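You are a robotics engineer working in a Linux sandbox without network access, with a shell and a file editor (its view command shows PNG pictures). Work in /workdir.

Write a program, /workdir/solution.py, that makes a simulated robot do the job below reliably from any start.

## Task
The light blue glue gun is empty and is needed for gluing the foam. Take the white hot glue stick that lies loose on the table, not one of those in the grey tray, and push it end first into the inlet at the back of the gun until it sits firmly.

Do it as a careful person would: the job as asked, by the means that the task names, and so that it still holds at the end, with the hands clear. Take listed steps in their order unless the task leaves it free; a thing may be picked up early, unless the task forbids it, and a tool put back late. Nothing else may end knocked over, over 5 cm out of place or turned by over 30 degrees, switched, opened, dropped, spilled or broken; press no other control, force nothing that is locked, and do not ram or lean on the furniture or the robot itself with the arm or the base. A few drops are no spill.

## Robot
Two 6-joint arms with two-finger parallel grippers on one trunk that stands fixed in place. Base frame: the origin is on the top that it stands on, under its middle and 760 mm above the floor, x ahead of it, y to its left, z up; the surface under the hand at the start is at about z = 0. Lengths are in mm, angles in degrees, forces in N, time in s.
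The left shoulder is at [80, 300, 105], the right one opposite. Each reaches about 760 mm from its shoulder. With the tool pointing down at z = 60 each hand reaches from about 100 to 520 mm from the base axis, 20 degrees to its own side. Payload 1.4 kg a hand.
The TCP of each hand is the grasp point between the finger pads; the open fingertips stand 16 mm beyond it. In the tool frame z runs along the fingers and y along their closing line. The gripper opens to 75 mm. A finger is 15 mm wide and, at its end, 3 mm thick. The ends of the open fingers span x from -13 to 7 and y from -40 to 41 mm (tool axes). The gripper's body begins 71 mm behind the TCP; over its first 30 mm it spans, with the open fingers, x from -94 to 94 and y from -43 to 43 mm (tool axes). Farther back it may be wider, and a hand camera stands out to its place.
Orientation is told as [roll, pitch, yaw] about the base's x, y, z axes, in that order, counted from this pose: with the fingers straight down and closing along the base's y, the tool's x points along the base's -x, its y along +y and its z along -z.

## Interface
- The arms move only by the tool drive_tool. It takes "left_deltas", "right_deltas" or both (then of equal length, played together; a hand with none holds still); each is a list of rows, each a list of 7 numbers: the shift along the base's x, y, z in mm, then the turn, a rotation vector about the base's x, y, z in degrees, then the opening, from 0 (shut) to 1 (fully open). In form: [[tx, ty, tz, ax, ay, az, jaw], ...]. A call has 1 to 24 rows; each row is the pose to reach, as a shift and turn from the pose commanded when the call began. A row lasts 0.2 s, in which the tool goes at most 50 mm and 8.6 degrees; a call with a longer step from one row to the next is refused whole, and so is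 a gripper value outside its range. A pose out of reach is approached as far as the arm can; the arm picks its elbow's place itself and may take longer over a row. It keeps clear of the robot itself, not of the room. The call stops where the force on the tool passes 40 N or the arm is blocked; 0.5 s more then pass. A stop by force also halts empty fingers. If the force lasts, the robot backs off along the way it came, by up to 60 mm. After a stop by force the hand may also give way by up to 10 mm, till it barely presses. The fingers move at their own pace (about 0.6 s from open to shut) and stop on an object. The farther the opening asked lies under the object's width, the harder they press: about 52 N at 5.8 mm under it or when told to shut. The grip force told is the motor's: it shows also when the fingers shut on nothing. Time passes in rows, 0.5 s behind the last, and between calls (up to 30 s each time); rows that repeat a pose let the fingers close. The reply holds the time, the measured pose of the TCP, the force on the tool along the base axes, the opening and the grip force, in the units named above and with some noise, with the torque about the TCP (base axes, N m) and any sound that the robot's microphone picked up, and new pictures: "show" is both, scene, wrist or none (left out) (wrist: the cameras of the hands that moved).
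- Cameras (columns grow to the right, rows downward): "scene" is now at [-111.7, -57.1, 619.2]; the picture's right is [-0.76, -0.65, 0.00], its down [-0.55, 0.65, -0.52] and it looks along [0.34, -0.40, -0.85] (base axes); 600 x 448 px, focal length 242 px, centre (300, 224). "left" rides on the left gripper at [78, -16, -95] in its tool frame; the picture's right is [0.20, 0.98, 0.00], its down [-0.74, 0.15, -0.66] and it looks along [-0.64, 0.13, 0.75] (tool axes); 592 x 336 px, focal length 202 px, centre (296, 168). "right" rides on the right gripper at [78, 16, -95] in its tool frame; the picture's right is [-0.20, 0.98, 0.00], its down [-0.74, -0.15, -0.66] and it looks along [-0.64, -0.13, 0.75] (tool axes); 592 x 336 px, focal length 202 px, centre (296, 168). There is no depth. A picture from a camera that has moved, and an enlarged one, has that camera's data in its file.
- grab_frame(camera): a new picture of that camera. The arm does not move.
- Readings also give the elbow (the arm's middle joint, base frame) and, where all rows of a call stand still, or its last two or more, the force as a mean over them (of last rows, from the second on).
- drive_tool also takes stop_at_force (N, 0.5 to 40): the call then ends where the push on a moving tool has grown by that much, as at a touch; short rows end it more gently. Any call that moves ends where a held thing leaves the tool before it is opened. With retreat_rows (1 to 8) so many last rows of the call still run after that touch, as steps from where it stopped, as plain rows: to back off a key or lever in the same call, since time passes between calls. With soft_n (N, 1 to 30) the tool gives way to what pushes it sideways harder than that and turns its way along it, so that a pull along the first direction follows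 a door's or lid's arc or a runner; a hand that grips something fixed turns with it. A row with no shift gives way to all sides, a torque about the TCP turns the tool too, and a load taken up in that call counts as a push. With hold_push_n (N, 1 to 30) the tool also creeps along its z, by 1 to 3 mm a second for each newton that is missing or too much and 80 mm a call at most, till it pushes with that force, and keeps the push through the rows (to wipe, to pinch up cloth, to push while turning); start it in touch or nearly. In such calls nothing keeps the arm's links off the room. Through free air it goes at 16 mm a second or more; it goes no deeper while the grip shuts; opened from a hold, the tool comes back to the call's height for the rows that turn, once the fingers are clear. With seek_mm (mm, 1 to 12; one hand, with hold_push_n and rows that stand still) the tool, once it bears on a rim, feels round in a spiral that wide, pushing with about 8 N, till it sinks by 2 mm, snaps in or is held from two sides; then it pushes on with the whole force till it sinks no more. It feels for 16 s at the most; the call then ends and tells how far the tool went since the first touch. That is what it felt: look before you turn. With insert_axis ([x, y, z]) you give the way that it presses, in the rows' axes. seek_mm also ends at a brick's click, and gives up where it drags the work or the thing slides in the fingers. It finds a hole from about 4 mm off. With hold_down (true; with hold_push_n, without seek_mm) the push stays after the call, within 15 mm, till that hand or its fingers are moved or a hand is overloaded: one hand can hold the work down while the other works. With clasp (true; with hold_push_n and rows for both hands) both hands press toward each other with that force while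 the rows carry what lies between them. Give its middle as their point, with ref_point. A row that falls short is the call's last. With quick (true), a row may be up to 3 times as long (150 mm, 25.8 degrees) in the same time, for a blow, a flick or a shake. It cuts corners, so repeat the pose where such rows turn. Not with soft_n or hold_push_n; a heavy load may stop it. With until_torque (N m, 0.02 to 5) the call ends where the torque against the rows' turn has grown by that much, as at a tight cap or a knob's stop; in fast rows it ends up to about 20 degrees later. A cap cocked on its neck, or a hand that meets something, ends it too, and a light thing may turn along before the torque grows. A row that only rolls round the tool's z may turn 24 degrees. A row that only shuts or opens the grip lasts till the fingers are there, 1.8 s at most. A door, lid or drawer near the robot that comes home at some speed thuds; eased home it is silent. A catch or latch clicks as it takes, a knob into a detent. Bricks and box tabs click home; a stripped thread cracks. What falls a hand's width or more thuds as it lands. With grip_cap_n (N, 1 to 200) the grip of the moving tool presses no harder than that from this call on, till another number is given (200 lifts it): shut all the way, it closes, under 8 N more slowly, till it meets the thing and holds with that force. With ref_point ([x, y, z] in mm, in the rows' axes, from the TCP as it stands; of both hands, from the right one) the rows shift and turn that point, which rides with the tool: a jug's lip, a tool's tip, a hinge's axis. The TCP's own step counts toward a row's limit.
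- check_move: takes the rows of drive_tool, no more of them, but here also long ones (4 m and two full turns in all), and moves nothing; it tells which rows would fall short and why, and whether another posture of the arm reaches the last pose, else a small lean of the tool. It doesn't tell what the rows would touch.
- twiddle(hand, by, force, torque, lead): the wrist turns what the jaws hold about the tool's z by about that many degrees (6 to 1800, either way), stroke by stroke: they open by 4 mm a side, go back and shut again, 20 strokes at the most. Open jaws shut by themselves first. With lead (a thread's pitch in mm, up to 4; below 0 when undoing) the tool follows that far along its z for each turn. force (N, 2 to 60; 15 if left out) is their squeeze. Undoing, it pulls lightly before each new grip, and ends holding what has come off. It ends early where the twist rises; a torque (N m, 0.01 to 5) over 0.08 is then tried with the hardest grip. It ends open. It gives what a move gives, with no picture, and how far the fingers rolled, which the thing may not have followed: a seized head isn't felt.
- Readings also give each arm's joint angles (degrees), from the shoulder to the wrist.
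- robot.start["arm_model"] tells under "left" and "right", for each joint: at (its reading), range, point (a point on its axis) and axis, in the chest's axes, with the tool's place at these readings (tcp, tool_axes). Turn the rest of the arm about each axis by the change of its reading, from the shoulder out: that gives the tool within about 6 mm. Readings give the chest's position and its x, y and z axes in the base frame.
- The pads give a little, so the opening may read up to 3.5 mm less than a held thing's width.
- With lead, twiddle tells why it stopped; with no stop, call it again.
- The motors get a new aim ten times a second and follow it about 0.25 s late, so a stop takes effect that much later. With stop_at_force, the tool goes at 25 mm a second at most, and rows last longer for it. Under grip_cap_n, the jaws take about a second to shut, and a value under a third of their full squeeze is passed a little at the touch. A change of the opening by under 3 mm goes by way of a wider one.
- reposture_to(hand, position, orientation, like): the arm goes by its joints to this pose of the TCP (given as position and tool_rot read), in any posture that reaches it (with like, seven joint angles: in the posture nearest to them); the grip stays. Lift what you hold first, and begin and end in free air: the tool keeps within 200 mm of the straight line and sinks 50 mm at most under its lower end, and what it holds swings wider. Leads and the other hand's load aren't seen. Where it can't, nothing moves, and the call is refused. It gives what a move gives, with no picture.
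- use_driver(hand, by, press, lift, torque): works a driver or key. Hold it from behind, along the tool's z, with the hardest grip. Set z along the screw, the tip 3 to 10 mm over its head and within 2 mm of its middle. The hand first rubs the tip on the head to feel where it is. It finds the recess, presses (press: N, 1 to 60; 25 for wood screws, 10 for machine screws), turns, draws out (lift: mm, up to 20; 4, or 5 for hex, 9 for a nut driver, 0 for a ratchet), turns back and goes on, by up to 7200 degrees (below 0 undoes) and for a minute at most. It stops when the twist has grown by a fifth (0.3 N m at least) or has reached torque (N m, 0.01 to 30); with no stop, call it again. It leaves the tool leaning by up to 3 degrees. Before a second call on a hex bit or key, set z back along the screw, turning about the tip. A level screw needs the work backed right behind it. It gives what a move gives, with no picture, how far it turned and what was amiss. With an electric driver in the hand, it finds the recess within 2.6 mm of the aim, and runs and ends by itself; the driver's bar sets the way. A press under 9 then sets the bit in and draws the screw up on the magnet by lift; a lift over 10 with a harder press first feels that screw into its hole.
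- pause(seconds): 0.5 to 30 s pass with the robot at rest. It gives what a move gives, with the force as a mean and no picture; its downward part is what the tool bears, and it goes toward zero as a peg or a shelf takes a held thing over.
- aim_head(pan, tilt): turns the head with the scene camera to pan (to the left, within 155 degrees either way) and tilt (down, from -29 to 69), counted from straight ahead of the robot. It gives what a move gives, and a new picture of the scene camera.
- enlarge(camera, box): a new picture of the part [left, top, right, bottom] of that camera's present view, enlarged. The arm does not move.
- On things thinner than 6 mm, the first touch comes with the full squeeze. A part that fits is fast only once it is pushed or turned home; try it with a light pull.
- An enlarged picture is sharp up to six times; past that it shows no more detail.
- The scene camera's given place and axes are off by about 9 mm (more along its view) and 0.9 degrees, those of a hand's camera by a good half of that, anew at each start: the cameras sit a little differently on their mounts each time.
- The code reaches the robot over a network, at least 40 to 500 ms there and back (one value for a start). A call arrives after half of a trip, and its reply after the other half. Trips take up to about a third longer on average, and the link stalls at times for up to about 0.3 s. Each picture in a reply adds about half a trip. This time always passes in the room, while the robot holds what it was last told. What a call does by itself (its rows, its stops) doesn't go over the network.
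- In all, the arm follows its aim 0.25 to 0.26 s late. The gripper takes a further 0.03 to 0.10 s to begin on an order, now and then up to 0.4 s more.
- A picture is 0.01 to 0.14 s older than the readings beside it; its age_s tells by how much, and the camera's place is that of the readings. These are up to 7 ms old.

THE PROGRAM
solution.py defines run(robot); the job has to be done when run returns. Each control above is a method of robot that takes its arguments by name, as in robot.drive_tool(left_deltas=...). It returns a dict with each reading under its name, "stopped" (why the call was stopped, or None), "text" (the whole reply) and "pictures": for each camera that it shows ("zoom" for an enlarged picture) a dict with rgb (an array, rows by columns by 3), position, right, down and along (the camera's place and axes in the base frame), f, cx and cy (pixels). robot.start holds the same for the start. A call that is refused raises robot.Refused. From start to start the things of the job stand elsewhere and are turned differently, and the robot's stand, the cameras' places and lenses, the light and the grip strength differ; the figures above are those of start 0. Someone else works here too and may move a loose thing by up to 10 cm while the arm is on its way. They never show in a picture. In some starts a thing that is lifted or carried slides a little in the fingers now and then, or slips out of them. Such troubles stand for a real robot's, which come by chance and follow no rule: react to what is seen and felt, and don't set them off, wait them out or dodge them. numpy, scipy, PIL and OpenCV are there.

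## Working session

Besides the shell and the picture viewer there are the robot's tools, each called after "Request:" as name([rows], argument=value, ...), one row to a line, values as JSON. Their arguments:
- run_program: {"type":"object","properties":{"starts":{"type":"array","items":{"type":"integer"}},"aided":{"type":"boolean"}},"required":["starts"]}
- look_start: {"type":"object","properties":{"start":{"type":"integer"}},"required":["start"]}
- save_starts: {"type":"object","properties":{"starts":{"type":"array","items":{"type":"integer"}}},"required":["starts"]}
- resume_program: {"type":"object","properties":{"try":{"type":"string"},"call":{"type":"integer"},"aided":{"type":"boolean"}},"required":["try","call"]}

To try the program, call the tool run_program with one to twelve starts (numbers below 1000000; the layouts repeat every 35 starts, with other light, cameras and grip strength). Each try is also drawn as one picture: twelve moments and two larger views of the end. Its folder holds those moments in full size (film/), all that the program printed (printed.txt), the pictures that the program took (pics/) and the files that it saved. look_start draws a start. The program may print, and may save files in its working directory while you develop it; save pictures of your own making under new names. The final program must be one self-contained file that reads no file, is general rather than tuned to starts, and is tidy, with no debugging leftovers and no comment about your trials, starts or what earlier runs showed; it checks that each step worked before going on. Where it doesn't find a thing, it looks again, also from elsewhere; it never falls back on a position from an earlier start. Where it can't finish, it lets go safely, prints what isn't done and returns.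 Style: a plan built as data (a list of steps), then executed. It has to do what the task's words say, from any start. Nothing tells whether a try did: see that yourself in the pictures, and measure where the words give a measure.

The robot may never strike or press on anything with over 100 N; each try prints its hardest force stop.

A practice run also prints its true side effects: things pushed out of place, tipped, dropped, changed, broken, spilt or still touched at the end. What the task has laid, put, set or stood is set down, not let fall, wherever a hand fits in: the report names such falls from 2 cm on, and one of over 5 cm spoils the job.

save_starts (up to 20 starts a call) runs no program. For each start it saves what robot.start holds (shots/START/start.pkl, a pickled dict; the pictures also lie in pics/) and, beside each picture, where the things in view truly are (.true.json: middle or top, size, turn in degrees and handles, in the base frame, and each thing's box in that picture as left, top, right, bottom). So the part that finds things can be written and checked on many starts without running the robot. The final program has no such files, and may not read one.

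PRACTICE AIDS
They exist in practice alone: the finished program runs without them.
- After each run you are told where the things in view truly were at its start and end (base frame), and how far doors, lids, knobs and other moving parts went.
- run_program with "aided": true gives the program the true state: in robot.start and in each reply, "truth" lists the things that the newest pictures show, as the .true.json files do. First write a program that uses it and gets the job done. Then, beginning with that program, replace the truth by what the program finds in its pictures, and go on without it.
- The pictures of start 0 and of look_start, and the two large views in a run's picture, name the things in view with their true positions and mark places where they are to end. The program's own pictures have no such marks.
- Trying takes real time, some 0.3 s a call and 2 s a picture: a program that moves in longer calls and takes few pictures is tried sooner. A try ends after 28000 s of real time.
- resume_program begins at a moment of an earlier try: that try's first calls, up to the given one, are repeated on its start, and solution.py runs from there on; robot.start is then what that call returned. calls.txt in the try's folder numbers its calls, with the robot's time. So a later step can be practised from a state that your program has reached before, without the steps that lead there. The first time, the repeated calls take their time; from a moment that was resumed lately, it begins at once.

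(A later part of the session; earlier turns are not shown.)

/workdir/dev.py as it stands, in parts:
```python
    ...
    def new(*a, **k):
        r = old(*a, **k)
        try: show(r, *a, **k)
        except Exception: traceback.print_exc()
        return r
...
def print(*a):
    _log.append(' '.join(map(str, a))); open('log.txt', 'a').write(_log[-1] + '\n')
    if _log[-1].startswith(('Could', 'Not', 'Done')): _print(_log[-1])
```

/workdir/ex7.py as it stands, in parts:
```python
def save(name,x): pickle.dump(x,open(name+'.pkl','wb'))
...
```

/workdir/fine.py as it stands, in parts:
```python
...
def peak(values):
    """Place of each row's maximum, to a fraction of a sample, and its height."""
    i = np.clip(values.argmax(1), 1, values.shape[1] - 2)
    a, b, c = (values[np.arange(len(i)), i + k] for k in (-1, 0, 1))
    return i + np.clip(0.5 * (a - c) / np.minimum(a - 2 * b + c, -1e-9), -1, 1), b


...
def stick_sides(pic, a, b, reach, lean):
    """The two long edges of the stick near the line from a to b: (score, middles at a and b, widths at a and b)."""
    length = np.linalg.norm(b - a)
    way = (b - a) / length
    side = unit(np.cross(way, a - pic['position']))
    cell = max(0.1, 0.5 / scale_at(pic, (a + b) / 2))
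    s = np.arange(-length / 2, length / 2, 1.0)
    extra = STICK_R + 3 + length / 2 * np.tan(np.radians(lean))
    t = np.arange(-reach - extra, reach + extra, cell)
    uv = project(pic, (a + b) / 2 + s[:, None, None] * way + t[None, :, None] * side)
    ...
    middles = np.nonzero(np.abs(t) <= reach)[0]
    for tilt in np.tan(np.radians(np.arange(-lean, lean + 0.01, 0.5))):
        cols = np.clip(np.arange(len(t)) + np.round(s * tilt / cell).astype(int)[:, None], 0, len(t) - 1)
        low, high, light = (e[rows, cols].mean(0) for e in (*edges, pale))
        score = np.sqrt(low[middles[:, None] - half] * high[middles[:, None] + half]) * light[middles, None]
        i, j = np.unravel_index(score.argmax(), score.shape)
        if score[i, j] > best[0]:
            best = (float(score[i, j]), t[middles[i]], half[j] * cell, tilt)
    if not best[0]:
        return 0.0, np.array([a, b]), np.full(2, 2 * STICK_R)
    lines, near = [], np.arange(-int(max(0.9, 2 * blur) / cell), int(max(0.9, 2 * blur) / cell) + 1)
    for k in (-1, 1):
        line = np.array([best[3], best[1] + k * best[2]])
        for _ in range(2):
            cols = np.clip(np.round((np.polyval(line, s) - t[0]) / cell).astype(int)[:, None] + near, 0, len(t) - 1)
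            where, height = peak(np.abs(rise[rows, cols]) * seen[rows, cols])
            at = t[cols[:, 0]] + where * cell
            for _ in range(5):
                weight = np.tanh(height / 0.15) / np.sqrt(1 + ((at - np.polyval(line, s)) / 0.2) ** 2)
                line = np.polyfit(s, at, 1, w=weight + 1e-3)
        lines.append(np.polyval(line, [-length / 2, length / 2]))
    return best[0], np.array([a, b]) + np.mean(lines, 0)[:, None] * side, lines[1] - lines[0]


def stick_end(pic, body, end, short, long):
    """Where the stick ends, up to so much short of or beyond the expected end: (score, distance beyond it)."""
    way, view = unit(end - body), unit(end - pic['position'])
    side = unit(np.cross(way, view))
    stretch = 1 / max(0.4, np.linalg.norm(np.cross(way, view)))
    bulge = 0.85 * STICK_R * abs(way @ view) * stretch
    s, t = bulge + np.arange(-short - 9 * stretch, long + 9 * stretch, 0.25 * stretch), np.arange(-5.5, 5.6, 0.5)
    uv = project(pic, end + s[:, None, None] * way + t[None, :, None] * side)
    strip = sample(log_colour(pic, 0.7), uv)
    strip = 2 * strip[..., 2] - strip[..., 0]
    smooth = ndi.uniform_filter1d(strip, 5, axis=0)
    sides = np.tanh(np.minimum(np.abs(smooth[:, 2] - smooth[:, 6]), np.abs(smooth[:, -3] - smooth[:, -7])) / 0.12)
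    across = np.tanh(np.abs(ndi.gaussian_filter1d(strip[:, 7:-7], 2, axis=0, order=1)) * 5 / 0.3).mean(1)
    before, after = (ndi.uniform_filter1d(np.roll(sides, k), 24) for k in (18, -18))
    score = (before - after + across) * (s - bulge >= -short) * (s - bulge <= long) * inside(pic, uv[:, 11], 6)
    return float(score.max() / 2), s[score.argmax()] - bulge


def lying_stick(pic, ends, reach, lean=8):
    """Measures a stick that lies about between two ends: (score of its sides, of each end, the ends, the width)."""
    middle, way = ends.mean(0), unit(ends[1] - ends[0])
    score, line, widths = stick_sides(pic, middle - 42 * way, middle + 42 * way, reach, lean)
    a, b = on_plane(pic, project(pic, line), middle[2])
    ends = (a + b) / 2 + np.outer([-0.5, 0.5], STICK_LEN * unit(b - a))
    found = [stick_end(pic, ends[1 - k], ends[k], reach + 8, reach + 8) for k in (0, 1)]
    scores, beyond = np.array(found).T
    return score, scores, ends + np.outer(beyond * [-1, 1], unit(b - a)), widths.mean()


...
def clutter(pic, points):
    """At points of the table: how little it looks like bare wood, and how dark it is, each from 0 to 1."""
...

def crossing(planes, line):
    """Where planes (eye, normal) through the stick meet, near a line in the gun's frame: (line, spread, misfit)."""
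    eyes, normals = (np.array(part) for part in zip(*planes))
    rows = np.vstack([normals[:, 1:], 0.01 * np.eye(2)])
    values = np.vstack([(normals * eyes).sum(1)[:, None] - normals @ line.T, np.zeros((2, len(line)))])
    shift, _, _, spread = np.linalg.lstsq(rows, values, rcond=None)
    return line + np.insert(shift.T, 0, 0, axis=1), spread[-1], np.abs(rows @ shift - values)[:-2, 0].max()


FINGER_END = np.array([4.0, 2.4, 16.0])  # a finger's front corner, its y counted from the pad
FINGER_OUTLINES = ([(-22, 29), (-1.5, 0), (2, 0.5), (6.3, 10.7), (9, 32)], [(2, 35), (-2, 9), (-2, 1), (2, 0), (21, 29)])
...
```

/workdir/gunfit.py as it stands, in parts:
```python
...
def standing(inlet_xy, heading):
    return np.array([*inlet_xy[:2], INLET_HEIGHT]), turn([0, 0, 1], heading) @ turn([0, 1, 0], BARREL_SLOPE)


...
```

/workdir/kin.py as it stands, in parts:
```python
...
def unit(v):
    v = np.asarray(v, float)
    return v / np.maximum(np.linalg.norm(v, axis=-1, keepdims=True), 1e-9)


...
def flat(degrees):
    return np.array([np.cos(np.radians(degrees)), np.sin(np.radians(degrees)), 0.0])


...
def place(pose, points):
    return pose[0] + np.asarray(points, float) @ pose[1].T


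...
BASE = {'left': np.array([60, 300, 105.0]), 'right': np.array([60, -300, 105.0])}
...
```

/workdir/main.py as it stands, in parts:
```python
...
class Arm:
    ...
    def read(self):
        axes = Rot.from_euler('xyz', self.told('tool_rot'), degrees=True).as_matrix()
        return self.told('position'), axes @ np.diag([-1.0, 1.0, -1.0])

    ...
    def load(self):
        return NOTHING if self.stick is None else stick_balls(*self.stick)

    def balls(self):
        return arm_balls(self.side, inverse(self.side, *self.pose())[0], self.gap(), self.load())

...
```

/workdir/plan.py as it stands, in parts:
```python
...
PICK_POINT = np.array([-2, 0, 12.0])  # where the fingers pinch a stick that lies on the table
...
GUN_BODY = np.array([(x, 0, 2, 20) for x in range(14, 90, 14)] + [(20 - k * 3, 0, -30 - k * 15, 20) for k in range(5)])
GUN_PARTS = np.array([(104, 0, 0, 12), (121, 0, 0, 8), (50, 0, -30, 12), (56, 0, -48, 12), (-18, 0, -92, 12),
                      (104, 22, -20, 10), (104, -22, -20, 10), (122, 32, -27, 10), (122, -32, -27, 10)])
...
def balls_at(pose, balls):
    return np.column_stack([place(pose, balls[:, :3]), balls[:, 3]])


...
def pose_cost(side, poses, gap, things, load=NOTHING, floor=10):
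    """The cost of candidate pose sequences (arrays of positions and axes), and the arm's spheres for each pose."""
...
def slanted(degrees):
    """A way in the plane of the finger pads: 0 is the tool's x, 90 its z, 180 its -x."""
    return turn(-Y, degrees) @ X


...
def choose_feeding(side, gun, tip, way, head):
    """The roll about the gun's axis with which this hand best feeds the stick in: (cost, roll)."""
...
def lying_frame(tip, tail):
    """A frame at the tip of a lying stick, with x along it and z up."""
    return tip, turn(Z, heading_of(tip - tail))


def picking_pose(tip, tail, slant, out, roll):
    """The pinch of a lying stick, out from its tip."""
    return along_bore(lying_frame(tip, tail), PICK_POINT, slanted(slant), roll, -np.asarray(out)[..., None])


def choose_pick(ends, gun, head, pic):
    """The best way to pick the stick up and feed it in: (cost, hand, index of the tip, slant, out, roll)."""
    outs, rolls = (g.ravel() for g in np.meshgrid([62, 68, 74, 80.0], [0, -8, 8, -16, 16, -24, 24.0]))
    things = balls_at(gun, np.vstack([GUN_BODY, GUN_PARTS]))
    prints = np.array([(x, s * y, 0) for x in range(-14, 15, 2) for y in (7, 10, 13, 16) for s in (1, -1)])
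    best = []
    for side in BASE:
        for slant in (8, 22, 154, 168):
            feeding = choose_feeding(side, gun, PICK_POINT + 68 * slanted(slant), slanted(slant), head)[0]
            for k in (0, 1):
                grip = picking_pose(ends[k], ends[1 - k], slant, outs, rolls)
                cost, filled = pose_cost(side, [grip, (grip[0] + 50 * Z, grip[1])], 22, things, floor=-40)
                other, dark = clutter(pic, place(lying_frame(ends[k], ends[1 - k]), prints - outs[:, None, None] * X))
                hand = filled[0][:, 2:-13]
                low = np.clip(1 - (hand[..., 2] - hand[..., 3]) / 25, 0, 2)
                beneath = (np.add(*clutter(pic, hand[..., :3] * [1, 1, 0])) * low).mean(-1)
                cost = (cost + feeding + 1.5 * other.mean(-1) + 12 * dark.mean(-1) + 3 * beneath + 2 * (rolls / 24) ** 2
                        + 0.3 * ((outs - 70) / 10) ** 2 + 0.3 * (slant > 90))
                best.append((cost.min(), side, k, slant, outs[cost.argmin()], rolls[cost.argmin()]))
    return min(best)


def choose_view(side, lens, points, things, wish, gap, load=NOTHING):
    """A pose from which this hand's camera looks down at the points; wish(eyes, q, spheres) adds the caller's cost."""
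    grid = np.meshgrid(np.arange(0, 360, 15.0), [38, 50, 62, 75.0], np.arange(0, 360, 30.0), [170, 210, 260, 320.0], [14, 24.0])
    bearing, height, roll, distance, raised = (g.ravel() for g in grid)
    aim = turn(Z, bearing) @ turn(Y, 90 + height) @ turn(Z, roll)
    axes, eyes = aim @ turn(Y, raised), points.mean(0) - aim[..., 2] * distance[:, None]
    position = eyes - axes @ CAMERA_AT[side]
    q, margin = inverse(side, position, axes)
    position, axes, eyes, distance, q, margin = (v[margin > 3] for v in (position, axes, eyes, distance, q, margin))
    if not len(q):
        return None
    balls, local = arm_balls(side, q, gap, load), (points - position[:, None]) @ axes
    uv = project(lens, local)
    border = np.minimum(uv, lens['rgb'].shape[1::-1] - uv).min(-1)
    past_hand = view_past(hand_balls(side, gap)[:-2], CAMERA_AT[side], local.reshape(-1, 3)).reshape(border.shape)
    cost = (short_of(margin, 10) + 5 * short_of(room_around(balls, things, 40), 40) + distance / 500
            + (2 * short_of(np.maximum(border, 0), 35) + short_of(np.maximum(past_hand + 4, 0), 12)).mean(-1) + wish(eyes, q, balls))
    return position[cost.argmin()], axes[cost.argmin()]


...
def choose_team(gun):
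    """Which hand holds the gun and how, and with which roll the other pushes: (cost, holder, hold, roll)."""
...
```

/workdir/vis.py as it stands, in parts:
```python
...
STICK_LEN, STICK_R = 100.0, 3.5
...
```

View /workdir/my/m.png

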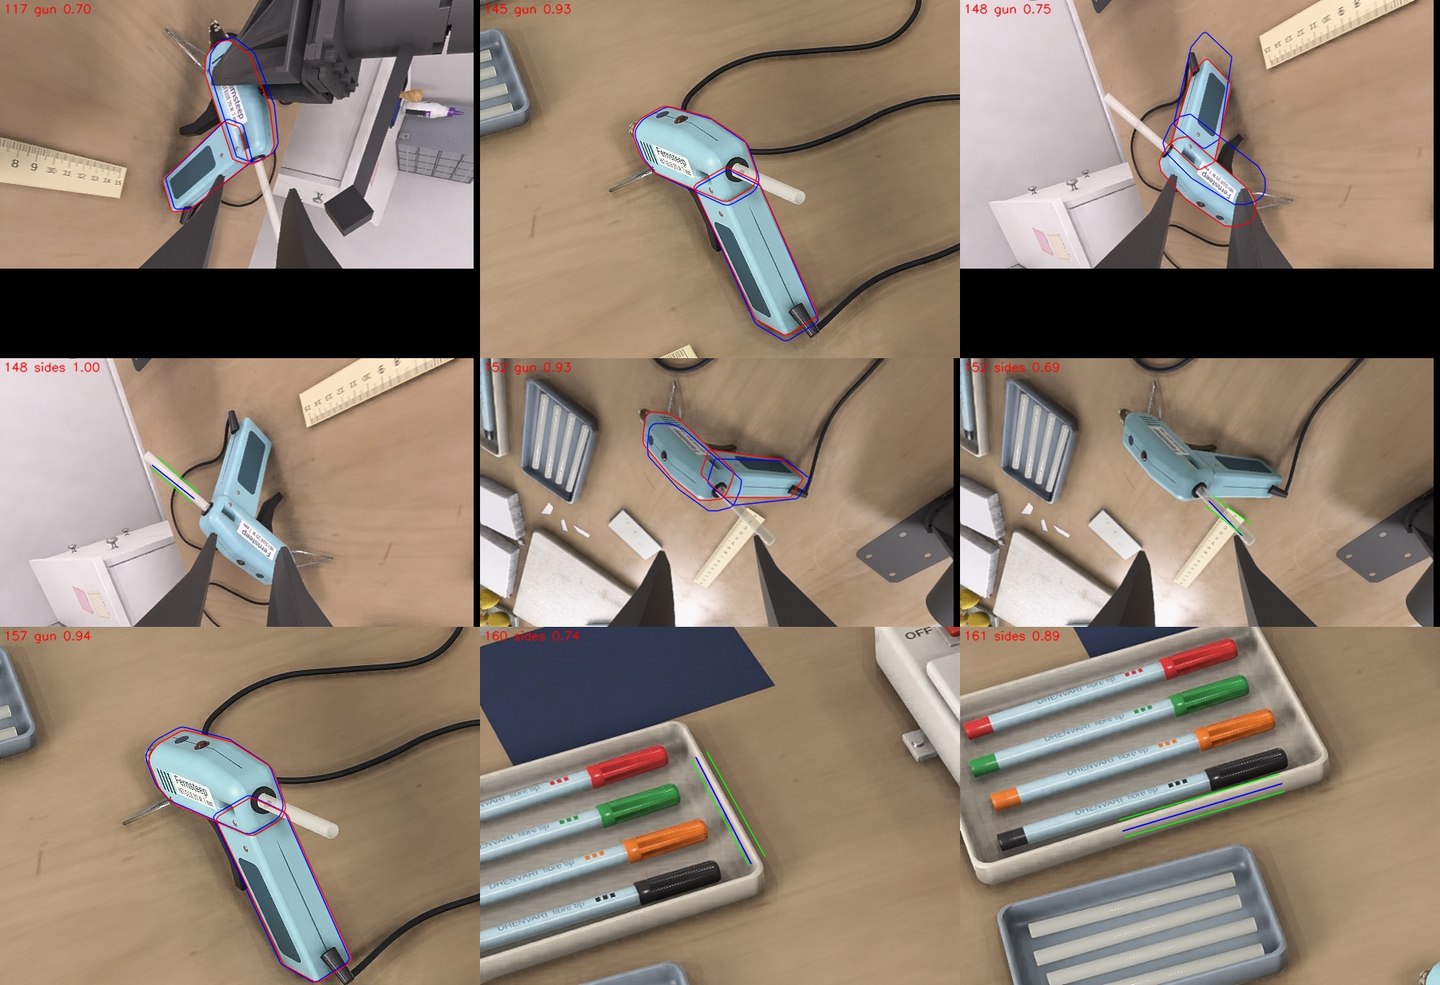

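```bash
cd /workdir && sed -n '200,400p' runs/025_start48/log.txt | grep -E "loose|==|Could|pick" | cut -c1-150
```

```text
    loose 0.19 [ 514.1 -139.5    3.5  512.   -19.8    3.5]
    loose 0.00 [ 193.9 -170.7    3.5  185.6  -60.9    3.5]
    loose 0.00 [628.1  16.2   3.5 536.4  26.    3.5]
    loose 0.00 [ 190.8 -129.     3.5  184.6  -44.6    3.5]
    loose 0.16 [513.4 -91.3   3.5 511.9 -20.    3.5]
    loose 0.00 [258.9 198.9   3.5 324.1 288.3   3.5]
    loose 0.33 [183.9 121.8   3.5 193.9 209.9   3.5]
    loose 0.06 [ 588.2 -143.2    3.5  584.4  -48.     3.5]
    loose 0.13 [214.1 389.2   3.5 221.2 452.    3.5]
    loose 0.00 [ 523.1 -193.6    3.5  637.9 -192.     3.5]
    loose 0.00 [ 558.7 -136.3    3.5  556.5  -27.2    3.5]
    loose 0.00 [ 512.7 -192.3    3.5  514.1  -67.8    3.5]
    loose 0.00 [ 193.5 -160.3    3.5  186.6  -64.     3.5]
    loose 0.01 [ 488.2 -134.2    3.5  494.3  -14.7    3.5]
    loose 0.00 [189.  -98.5   3.5 182.5  -2.2   3.5]
    loose 0.07 [ 588.2 -131.8    3.5  584.8  -36.3    3.5]
    loose 0.00 [ 192.  -139.9    3.5  183.2  -15.2    3.5]
    loose 0.00 [ 529.1 -132.3    3.5  528.3  -24.5    3.5]
    loose 0.00 [520.6  -8.9   3.5 634.1 -10.5   3.5]
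    loose 0.01 [ 488.  -132.9    3.5  494.3  -14.5    3.5]
    loose 0.31 [183.1 121.3   3.5 194.6 222.    3.5]
    loose 0.00 [ 535.8 -215.7    3.5  643.7 -214.2    3.5]
    loose 0.00 [ 572.2 -157.     3.5  569.4  -47.7    3.5]
    loose 0.00 [ 203.8 -179.3    3.5  195.4  -69.9    3.5]
    loose 0.18 [ 527.3 -156.2    3.5  524.9  -28.4    3.5]
    loose 0.00 [ 526.1 -213.     3.5  526.5 -125.     3.5]
    loose 0.00 [ 198.9 -116.7    3.5  192.1  -21.2    3.5]
    loose 0.33 [ 526.6 -116.2    3.5  524.9  -28.6    3.5]
    loose 0.00 [268.7 188.9   3.5 334.3 279.2   3.5]
    loose 0.00 [ 198.3 -108.7    3.5  192.1  -21.3    3.5]
    loose 0.00 [ 572.3 -157.2    3.5  569.4  -47.8    3.5]
    loose 0.46 [193.5 113.1   3.5 203.7 203.7   3.5]
    loose 0.00 [506.  456.    3.5 502.9 560.6   3.5]
    loose 0.01 [ 292.9 -263.8    3.5  242.8 -212.1    3.5]
    loose 0.00 [ 582.1 -181.1    3.5  587.8  -80.5    3.5]
    loose 0.00 [530.3 -47.4   3.5 449.  -36.7   3.5]
    loose 0.00 [ 249.9 -476.4    3.5  311.8 -376.4    3.5]
    loose 0.00 [632.  -50.9   3.5 551.4 -46.1   3.5]
    loose 0.12 [ 538.5 -161.5    3.5  548.   -54.7    3.5]
    loose 0.91 [ 517.5 -143.4    3.5  519.5  -51.4    3.5]
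== pick the stick up (call 220, t 331.6, real 384) gun [284, -211, 53, 11, 0] stick [262, -216, 97] in-gun [42.2 -0.7 -2. ]
    pick [4.7, 'left', 0.0, 154.0, 74.0, 16.0]
Could not pick the stick up: the left hand met something.
```

```bash
cd /workdir && grep -n -B3 "loose 0.91" runs/025_start48/log.txt | cut -c1-150; grep -E "pick|down|grip|Could|sides" runs/025_start40/log.txt | head -40 | cut -c1-150; python3 - <<'E'
import pickle,numpy as np
np.set_printoptions(precision=0,suppress=True,linewidth=200)
L=pickle.load(open('my/layouts.pkl','rb'))
print(L[0])
d=pickle.load(open('data/40.pkl','rb')); print(d.keys())
for t in d['truth']: print(t['name'],t.get('centre'),t.get('size'),t.get('yaw'))
E
```

```text
359-    #88 sides 0.98 off [0.3 1.4] w [7.2 7.9] len 84
360-    end 0.50 -1.2
361-    end 0.74 -6.8
362:    loose 0.91 [ 517.5 -143.4    3.5  519.5  -51.4    3.5]
    #2 sides 1.00 off [2.  2.1] w [6.9 7.1] len 84
== pick the stick up (call 11, t 13.0, real 22) stick [493, -282, 4] gun [299, -286, 55, -89, 4]
    pick [0.2, 'right', 1.0, 22.0, 68.0, 0.0]
    #3 sides 0.86 off [0.9 2.6] w [7.3 7.4] len 84
    #4 sides 1.00 off [2.2 2.2] w [7.3 7.5] len 84
    #5 sides 1.00 off [1.5 1.8] w [7.3 7.5] len 84
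    down [ 487.2 -314.6   26. ] [-3.4  1.7  0.6]
    down [ 487.2 -314.4   24.4] [ 1.  -1.4  6.8]
    down [ 487.3 -314.7   23.6] [ 0.1 -1.7 13.4]
    grip right 0 0.0 at [ 490.3 -314.2   21.8]
    grip right 22.0 21.9 at [ 481.9 -315.3   61.4]
Could not pick the stick up: the stick is not in the fingers.
    #7 sides 1.00 off [0.4 0.2] w [7.  7.1] len 84
== pick the stick up (call 36, t 55.6, real 59) stick [499, -281, 4] gun [299, -286, 55, -89, 4]
    pick [0.2, 'right', 1.0, 8.0, 68.0, 0.0]
    #8 sides 0.91 off [0.  1.8] w [7.2 7.3] len 80
    #9 sides 1.00 off [1.4 1.6] w [7.2 7.4] len 84
    #10 sides 1.00 off [1.7 1.6] w [7.2 7.4] len 84
    down [ 491.4 -311.7   16.1] [-4.1 -0.3  0. ]
    down [ 491.3 -311.7   15.3] [ 0.4 -1.3  4.2]
    grip right 0 5.6 at [ 487.  -311.7   14.7]
Could not line it up with the inlet: the stick was not seen at the inlet.
    #18 sides 0.98 off [0.4 0.1] w [7.4 8.8] len 25
    #19 sides 0.99 off [3.8 2.3] w [7.4 7.3] len 33
    #22 sides 0.97 off [0.5 0.2] w [7.5 7.5] len 29
    #23 sides 0.98 off [0.3 0.1] w [7.8 7.7] len 40
    #26 sides 0.98 off [0.1 0.2] w [7.4 7.8] len 43
    #27 sides 0.94 off [0.6 0.4] w [7.3 7.7] len 30
    #30 sides 0.82 off [0.2 0. ] w [6.5 7.8] len 28
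    #31 sides 0.98 off [0.1 0. ] w [7.5 7.8] len 42
    #34 sides 0.96 off [0.  0.2] w [7.5 7.8] len 32
    #35 sides 0.67 off [1.5 1.7] w [8.6 7.3] len 15
Could not feed it in: the stick was not seen at the inlet.
    grip right 27.5 27.6 at [ 499.4 -311.7   15.4]
{'ring': array([ 276., -208.]), 'yaw': 68.0, 'stick': array([ 106., -120.,    4.]), 'sdir': 90.0}
dict_keys(['scene', 'wide', 'gun', 'stick', 'truth', 'stick_t'])
hot glue stick [493.0, -282.0, 4.0] [7.0, 7.0, 100.0] 125.0
glue gun inlet None [8.0, 8.0] 114.0
glue gun [299.0, -286.0, 55.0] [181.0, 27.0, 107.0] -89.0
glue gun trigger [301.0, -294.0, 31.0] None None
bamboo board [361.0, 234.0, 8.0] [380.0, 280.0, 16.0] -97.0
glue gun cord [349.0, -362.0, 7.0] None None
card fence [300.0, 250.0, 16.0] [136.0, 60.0, 1.0] -126.0
wire stand [304.0, -349.0, 11.0] None None
felt pen [301.0, 187.0, 21.0] [9.0, 9.0, 143.0] -37.0
pen cap [540.0, -217.0, 10.0] [11.0, 11.0, 42.0] 179.0
foam crumb [545.0, 348.0, 3.0] [15.0, 10.0, 6.0] -25.0
hot glue stick [430.0, -135.0, 7.0] [7.0, 7.0, 100.0] -5.0
hot glue stick [446.0, -137.0, 7.0] [7.0, 7.0, 100.0] -4.0
glue stick tray [455.0, -135.0, 8.0] [125.0, 75.0, 16.0] -94.0
hot glue stick [462.0, -135.0, 7.0] [7.0, 7.0, 100.0] -3.0
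hot glue stick [478.0, -137.0, 7.0] [7.0, 7.0, 100.0] -5.0
hot glue stick [493.0, -282.0, 4.0] [7.0, 7.0, 100.0] 125.0
glue gun inlet None [8.0, 8.0] 114.0
bamboo board [361.0, 234.0, 8.0] [380.0, 280.0, 16.0] -97.0
card fence [300.0, 250.0, 16.0] [136.0, 60.0, 1.0] -126.0
felt pen [301.0, 187.0, 21.0] [9.0, 9.0, 143.0] -37.0
foam crumb [545.0, 348.0, 3.0] [15.0, 10.0, 6.0] -25.0
long foam slab [565.0, 220.0, 11.0] [200.0, 88.0, 22.0] -96.0
craft chick [581.0, 386.0, 38.0] [49.0, 53.0, 75.0] -104.0
foam egg [552.0, 465.0, 27.0] [46.0, 46.0, 55.0] -160.0
pen cap [254.0, 124.0, 22.0] [11.0, 11.0, 42.0] -37.0
foam crumb [508.0, 102.0, 3.0] [13.0, 10.0, 6.0] -75.0
foam wing [660.0, 296.0, 5.0] [26.0, 17.0, 2.0] -110.0
foam ball [545.0, 527.0, 20.0] [32.0, 32.0, 32.0] -90.0
foam wing [667.0, 261.0, 5.0] [26.0, 17.0, 2.0] 75.0
egg tray [585.0, 512.0, 7.0] [170.0, 135.0, 14.0] -90.0
foam crumb [610.0, 100.0, 3.0] [17.0, 10.0, 6.0] 25.0
hot glue stick [493.0, -282.0, 4.0] [7.0, 7.0, 100.0] 125.0
glue gun inlet None [8.0, 8.0] 114.0
bamboo board [361.0, 234.0, 8.0] [380.0, 280.0, 16.0] -97.0
card fence [300.0, 250.0, 16.0] [136.0, 60.0, 1.0] -126.0
felt pen [301.0, 187.0, 21.0] [9.0, 9.0, 143.0] -37.0
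foam crumb [545.0, 348.0, 3.0] [15.0, 10.0, 6.0] -25.0
long foam slab [565.0, 220.0, 11.0] [200.0, 88.0, 22.0] -96.0
craft chick [581.0, 386.0, 38.0] [49.0, 53.0, 75.0] -104.0
foam egg [552.0, 465.0, 27.0] [46.0, 46.0, 55.0] -160.0
pen cap [254.0, 124.0, 22.0] [11.0, 11.0, 42.0] -37.0
foam crumb [508.0, 102.0, 3.0] [13.0, 10.0, 6.0] -75.0
foam wing [660.0, 296.0, 5.0] [26.0, 17.0, 2.0] -110.0
foam ball [545.0, 527.0, 20.0] [32.0, 32.0, 32.0] -90.0
foam wing [667.0, 261.0, 5.0] [26.0, 17.0, 2.0] 75.0
egg tray [585.0, 512.0, 7.0] [170.0, 135.0, 14.0] -90.0
foam crumb [610.0, 100.0, 3.0] [17.0, 10.0, 6.0] 25.0
hot glue stick [493.0, -282.0, 4.0] [7.0, 7.0, 100.0] 125.0
glue gun inlet None [8.0, 8.0] 114.0
bamboo board [361.0, 234.0, 8.0] [380.0, 280.0, 16.0] -97.0
card fence [300.0, 250.0, 16.0] [136.0, 60.0, 1.0] -126.0
felt pen [301.0, 187.0, 21.0] [9.0, 9.0, 143.0] -37.0
foam crumb [545.0, 348.0, 3.0] [15.0, 10.0, 6.0] -25.0
long foam slab [565.0, 220.0, 11.0] [200.0, 88.0, 22.0] -96.0
craft chick [581.0, 386.0, 38.0] [49.0, 53.0, 75.0] -104.0
foam egg [552.0, 465.0, 27.0] [46.0, 46.0, 55.0] -160.0
pen cap [254.0, 124.0, 22.0] [11.0, 11.0, 42.0] -37.0
foam crumb [508.0, 102.0, 3.0] [13.0, 10.0, 6.0] -75.0
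foam wing [660.0, 296.0, 5.0] [26.0, 17.0, 2.0] -110.0
foam ball [545.0, 527.0, 20.0] [32.0, 32.0, 32.0] -90.0
foam wing [667.0, 261.0, 5.0] [26.0, 17.0, 2.0] 75.0
egg tray [585.0, 512.0, 7.0] [170.0, 135.0, 14.0] -90.0
foam crumb [610.0, 100.0, 3.0] [17.0, 10.0, 6.0] 25.0
hot glue stick [493.0, -282.0, 4.0] [7.0, 7.0, 100.0] 125.0
glue gun inlet None [8.0, 8.0] 114.0
bamboo board [361.0, 234.0, 8.0] [380.0, 280.0, 16.0] -97.0
card fence [300.0, 250.0, 16.0] [136.0, 60.0, 1.0] -126.0
felt pen [301.0, 187.0, 21.0] [9.0, 9.0, 143.0] -37.0
foam crumb [545.0, 348.0, 3.0] [15.0, 10.0, 6.0] -25.0
long foam slab [565.0, 220.0, 11.0] [200.0, 88.0, 22.0] -96.0
craft chick [581.0, 386.0, 38.0] [49.0, 53.0, 75.0] -104.0
foam egg [552.0, 465.0, 27.0] [46.0, 46.0, 55.0] -160.0
pen cap [254.0, 124.0, 22.0] [11.0, 11.0, 42.0] -37.0
foam crumb [508.0, 102.0, 3.0] [13.0, 10.0, 6.0] -75.0
foam wing [660.0, 296.0, 5.0] [26.0, 17.0, 2.0] -110.0
foam ball [545.0, 527.0, 20.0] [32.0, 32.0, 32.0] -90.0
foam wing [667.0, 261.0, 5.0] [26.0, 17.0, 2.0] 75.0
egg tray [585.0, 512.0, 7.0] [170.0, 135.0, 14.0] -90.0
foam crumb [610.0, 100.0, 3.0] [17.0, 10.0, 6.0] 25.0
```

```bash
cd /workdir && cp main.py main_v1.py && cp fine.py fine_v1.py && cp plan.py plan_v1.py && python3 - <<'E'
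import re
s=open('fine.py').read()
a=s.index("    if not best[0]:\n        return 0.0, np.array([a, b]), np.full")
b=s.index("def stick_end(")
s=s[:a]+'''    if not best[0]:
        return 0.0, np.array([a, b]), 2 * STICK_R
    fit, near = np.array(best[1:]), np.arange(-int(max(0.9, 2 * blur) / cell), int(max(0.9, 2 * blur) / cell) + 1)
    rows, terms = np.vstack([rows, rows]), np.array([(1, k, along) for k in (-1, 1) for along in s])
    for _ in range(2):
        cols = np.clip(np.round((terms @ fit - t[0]) / cell).astype(int)[:, None] + near, 0, len(t) - 1)
        where, height = peak(np.abs(rise[rows, cols]) * seen[rows, cols])
        at = t[cols[:, 0]] + where * cell
        for _ in range(5):
            weight = np.tanh(height / 0.15) / np.sqrt(1 + ((at - terms @ fit) / 0.2) ** 2) + 1e-3
            fit = np.linalg.lstsq(np.vstack([terms * weight[:, None], Y]), np.append(at * weight, STICK_R), rcond=None)[0]
    return best[0], np.array([a, b]) + np.outer(fit[0] + fit[2] * length * np.array([-0.5, 0.5]), side), 2 * fit[1]


'''+s[b:]
s=s.replace("(score, middles at a and b, widths at a and b)","(score, middles at a and b, width)")
s=s.replace("score, line, widths = stick_sides(pic, middle","score, line, width = stick_sides(pic, middle").replace("unit(b - a)), widths.mean()","unit(b - a)), width")
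a=s.index("def crossing("); b=s.index("FINGER_END =")
s=s[:a]+'''def crossing(sightings, tip, way, reach, lean):
    """Tip and way of a stick, in the gun's frame, that best fit its sightings (eye, ends) and what was expected."""
    rows, values = [np.diag(0.25 / np.array([reach, reach, np.radians(lean), np.radians(lean)]))], [np.zeros(4)]
    for eye, ends in sightings:
        normal, back = unit(np.cross(*(ends - eye))), (tip - ends) @ way
        rows.append([[*normal[1:], *(-b * normal[1:])] for b in back])
        values.append((eye - tip + back[:, None] * way) @ normal)
    change = np.linalg.lstsq(np.vstack(rows), np.hstack(values), rcond=None)[0]
    return tip + [0, *change[:2]], unit(way + [0, *change[2:]])


'''+s[b:]
open('fine.py','w').write(s)
E
cat > chk.py <<'E'
# offline check of the planners over all layouts
import sys,pickle,time
from main import *
np.set_printoptions(precision=1,suppress=True,linewidth=200)
L=pickle.load(open('my/layouts.pkl','rb'))
def lay(n):
    l=L[n]; d=pickle.load(open(f'data/{35+n}.pkl','rb'))
    gun=standing(l['ring'],l['yaw']); ends=l['stick']+np.outer([-50,50],flat(l['sdir'])); ends[:,2]=3.5
    return gun,ends,d
if __name__=='__main__':
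  for n in (map(int,sys.argv[1:]) if sys.argv[1:] else range(35)):
    gun,ends,d=lay(n); pic=d['wide']
    r=choose_pick(ends,gun,pic['position'],pic,[])
    f=choose_feeding(r[1],gun,PICK_POINT+r[4]*slanted(r[3]),slanted(r[3]),pic['position'])
    t=choose_team(gun)
    print(n,L[n]['ring'],int(L[n]['yaw']),L[n]['stick'][:2],int(L[n]['sdir']),'| pick %.1f'%r[0],r[1][0],*map(int,r[2:]),'| feed %.1f %d'%f,'| team %.1f'%t[0],t[1][0],*map(int,t[2]+t[3]))
E
python3 - <<'E'
s=open('/workdir/plan.py').read()
a=s.index("def choose_pick("); b=s.index("def choose_view(")
s=s[:a]+'''def standing_in_way(pic, balls):
    """How likely it is that something on the table reaches up to one of the spheres."""
    bottoms = balls[..., :3] - balls[..., 3:] * Z
    covered = np.min([clutter(pic, bottoms * [1, 1, share])[0] for share in (0, 0.5, 1)], 0)
    return 1 - np.prod(1 - 0.3 * covered * np.clip(1 - bottoms[..., 2] / 85, 0, 1), -1)


def choose_pick(ends, gun, head, pic, failed):
    """The best way to pick the stick up and feed it in, unlike those that failed: (cost, hand, tip's index, slant, out, roll)."""
    outs, rolls = (g.ravel() for g in np.meshgrid([62, 68, 74, 80.0], [0, -8, 8, -16, 16, -24, 24.0]))
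    things = balls_at(gun, np.vstack([GUN_BODY, GUN_PARTS]))
    prints = np.array([(x, s * y, 0) for x in range(-14, 15, 2) for y in (7, 10, 13, 16) for s in (1, -1)])
    best = []
    for side in BASE:
        for slant in (0, 10, 22, 154, 168):
            feeding = choose_feeding(side, gun, PICK_POINT + 68 * slanted(slant), slanted(slant), head)[0]
            for k in (0, 1):
                grip = picking_pose(ends[k], ends[1 - k], slant, outs, rolls)
                cost, filled = pose_cost(side, [grip, (grip[0] + 50 * Z, grip[1])], 22, things, floor=-40)
                other, dark = clutter(pic, place(lying_frame(ends[k], ends[1 - k]), prints - outs[:, None, None] * X))
                again = sum(0.8 * (side == s and slant == a) + 0.5 * (side == s) * (outs == o) for s, _, a, o, _ in failed)
                cost = (cost + feeding + again + 1.5 * other.mean(-1) + 12 * dark.mean(-1) + 2 * (rolls / 24) ** 2
                        + 3 * standing_in_way(pic, filled[0][:, 2:-13]) + 0.3 * ((outs - 70) / 10) ** 2 + 0.3 * (slant > 90))
                best.append((cost.min(), side, k, slant, outs[cost.argmin()], rolls[cost.argmin()]))
    return min(best)


'''+s[b:]
open('/workdir/plan.py','w').write(s)
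E
cd /workdir && time python3 chk.py
```

```text
0 [ 275.6 -207.7] 68 [ 106. -120.] 90 | pick 2.1 l 1 0 62 0 | feed 0.3 -75 | team 1.1 l 70 0 180 70 -10
1 [ 267.5 -212.2] 62 [ 108. -105.] 90 | pick 1.0 l 1 0 62 0 | feed 0.3 -75 | team 1.1 l 70 0 180 70 -20
2 [ 287.5 -152.2] -126 [ 439. -281.] 93 | pick 0.3 r 0 10 74 0 | feed 0.0 -15 | team 1.2 r 70 7 180 90 0
3 [ 353.4 -136.8] 82 [167. -95.] 90 | pick 0.7 r 0 10 68 0 | feed 0.3 -75 | team 1.0 l 70 -15 180 10 -80
4 [ 337.3 -205.7] 73 [ 159. -137.] 90 | pick 0.4 r 0 22 68 0 | feed 0.4 -65 | team 1.0 l 70 -7 180 30 -70
5 [ 298.4 -270.9] -89 [ 493. -282.] 90 | pick 0.6 r 1 0 68 0 | feed 0.2 15 | team 1.0 r 58 22 0 10 100
6 [ 276.5 -129.9] 84 [ 89. -91.] 87 | pick 0.3 l 1 0 68 0 | feed 0.2 -75 | team 1.1 l 70 0 180 70 0
7 [ 224.3 -178.7] 73 [  48. -104.] 87 | pick 1.6 l 1 0 68 0 | feed 0.7 -20 | team 1.2 l 70 -15 180 110 -20
8 [ 289.9 -134.5] -113 [ 464. -226.] 90 | pick 0.6 r 1 10 68 0 | feed 0.0 -10 | team 0.9 r 70 -15 180 10 80
9 [ 224.1 -194.2] 178 [ 200. -384.] 90 | pick 0.4 r 0 22 68 0 | feed 0.0 -30 | team 1.5 r 70 7 180 30 100
10 [ 312.5 -144.2] -116 [ 477. -243.] 93 | pick 0.0 r 0 0 68 0 | feed 0.0 -10 | team 0.9 r 70 -7 180 10 100
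11 [ 307.  -255.9] 175 [ 278. -444.] 0 | pick 4.1 r 0 0 68 8 | feed 0.0 -30 | team 1.3 r 58 0 180 10 110
12 [ 286.  -134.1] 55 [140. -10.] 90 | pick 0.5 l 1 0 68 0 | feed 0.3 -85 | team 1.1 l 70 -7 180 90 -180
13 [ 267.4 -213.7] 10 [253. -23.] 93 | pick 1.3 l 1 0 68 8 | feed 0.6 -85 | team 3.9 r 70 30 0 30 -110
14 [ 330.7 -259.3] -107 [ 427. -345.] 84 | pick 0.2 r 0 0 68 0 | feed 0.0 0 | team 0.9 r 58 15 0 10 90
15 [ 337.3 -211. ] -94 [ 526. -242.] 111 | pick 0.4 r 0 0 68 8 | feed 0.0 0 | team 0.9 r 58 15 0 10 90
16 [ 300.  -269.5] 63 [ 139. -165.] 87 | pick 2.1 r 0 22 74 8 | feed 1.2 -40 | team 1.1 l 70 -22 180 50 -10
17 [ 326.1 -182.4] 53 [186. -52.] 90 | pick 0.9 l 1 0 74 0 | feed 0.3 -90 | team 2.7 l 45 -22 0 130 -40
18 [ 283.5 -208.8] 64 [ 120. -107.] 90 | pick 0.9 l 1 0 62 -8 | feed 0.3 -80 | team 1.1 l 70 0 180 70 0
19 [ 206.4 -202.7] 10 [191. -12.] 90 | pick 1.9 l 1 0 68 -8 | feed 0.4 -85 | team 3.6 r 70 22 0 10 -90
20 [ 337.1 -166.4] -179 [ 318. -358.] 90 | pick 1.4 r 0 22 62 0 | feed 0.0 -35 | team 0.9 r 70 -7 180 10 100
21 [247.  -96.1] 90 [ 56. -78.] 90 | pick 0.8 l 1 0 68 8 | feed 0.0 5 | team 1.1 l 70 0 180 50 -60
22 [ 297.1 -192.2] 178 [ 287. -378.] 99 | pick 0.3 r 0 10 74 0 | feed 0.0 -30 | team 0.9 r 70 -7 180 10 100
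23 [ 358.1 -195.3] -177 [ 348. -387.] 90 | pick 0.6 r 0 22 68 0 | feed 0.0 -30 | team 0.9 r 70 -7 180 10 100
24 [ 341.2 -153.3] 71 [167. -72.] 93 | pick 0.6 l 1 0 68 0 | feed 0.3 -85 | team 1.0 l 70 -7 180 30 -70
25 [ 375.1 -185.2] 178 [ 348. -376.] 138 | pick 3.4 r 1 0 62 0 | feed 0.1 -35 | team 0.9 r 70 -7 180 10 100
26 [ 260.1 -199.8] 182 [ 240. -391.] 93 | pick 1.9 r 0 22 62 0 | feed 0.0 -30 | team 1.1 r 70 0 180 30 100
27 [327.  -94.2] -134 [ 450. -241.] 90 | pick 0.0 r 0 10 68 0 | feed 0.0 -20 | team 1.0 r 70 -7 180 10 90
28 [ 292.  -168.1] -97 [ 479. -211.] 90 | pick 0.1 r 1 0 68 0 | feed 0.0 -5 | team 0.9 r 70 -7 180 10 100
29 [ 270.5 -198.1] 58 [119. -80.] 90 | pick 0.5 l 1 0 68 0 | feed 0.3 -80 | team 1.1 l 70 0 180 70 -20
30 [ 282.7 -223.9] -93 [ 472. -252.] 90 | pick 0.3 r 0 10 68 0 | feed 0.0 5 | team 0.9 r 58 15 0 10 100
31 [ 253.7 -100.1] 93 [ 62. -94.] 90 | pick 0.2 l 1 0 68 0 | feed 0.0 5 | team 1.1 l 70 0 180 70 0
32 [ 216.  -184.9] -90 [ 407. -203.] 90 | pick 0.6 r 0 10 68 0 | feed 0.1 0 | team 1.3 r 70 15 0 30 90
33 [ 319.  -264.9] 83 [ 132. -225.] 90 | pick 1.0 r 0 22 74 -8 | feed 0.1 -20 | team 1.0 l 70 -7 180 30 -70
34 [ 282.4 -184.1] -168 [ 304. -374.] 135 | pick 3.4 r 1 0 62 0 | feed 0.0 -25 | team 1.3 r 58 0 180 30 120
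real	1m4.164s
user	0m44.223s
sys	0m19.969s
```

```bash
cd /workdir && python3 - <<'E'
import pickle,numpy as np
from PIL import Image,ImageDraw
ims=[]
for n in (11,25,34,20,26,16,0,19,7):
    d=pickle.load(open(f'data/{35+n}.pkl','rb')); im=Image.fromarray(d['stick']['rgb']); im=im.resize((420,int(420*im.height/im.width))); ImageDraw.Draw(im).text((5,5),str(n),fill=(255,0,0)); ims.append(im)
w,h=ims[0].size; M=Image.new('RGB',(w*3,h*3))
for i,im in enumerate(ims): M.paste(im,(i%3*w,i//3*h))
M.save('my/m.png')
E
```

```text
(no output)
```

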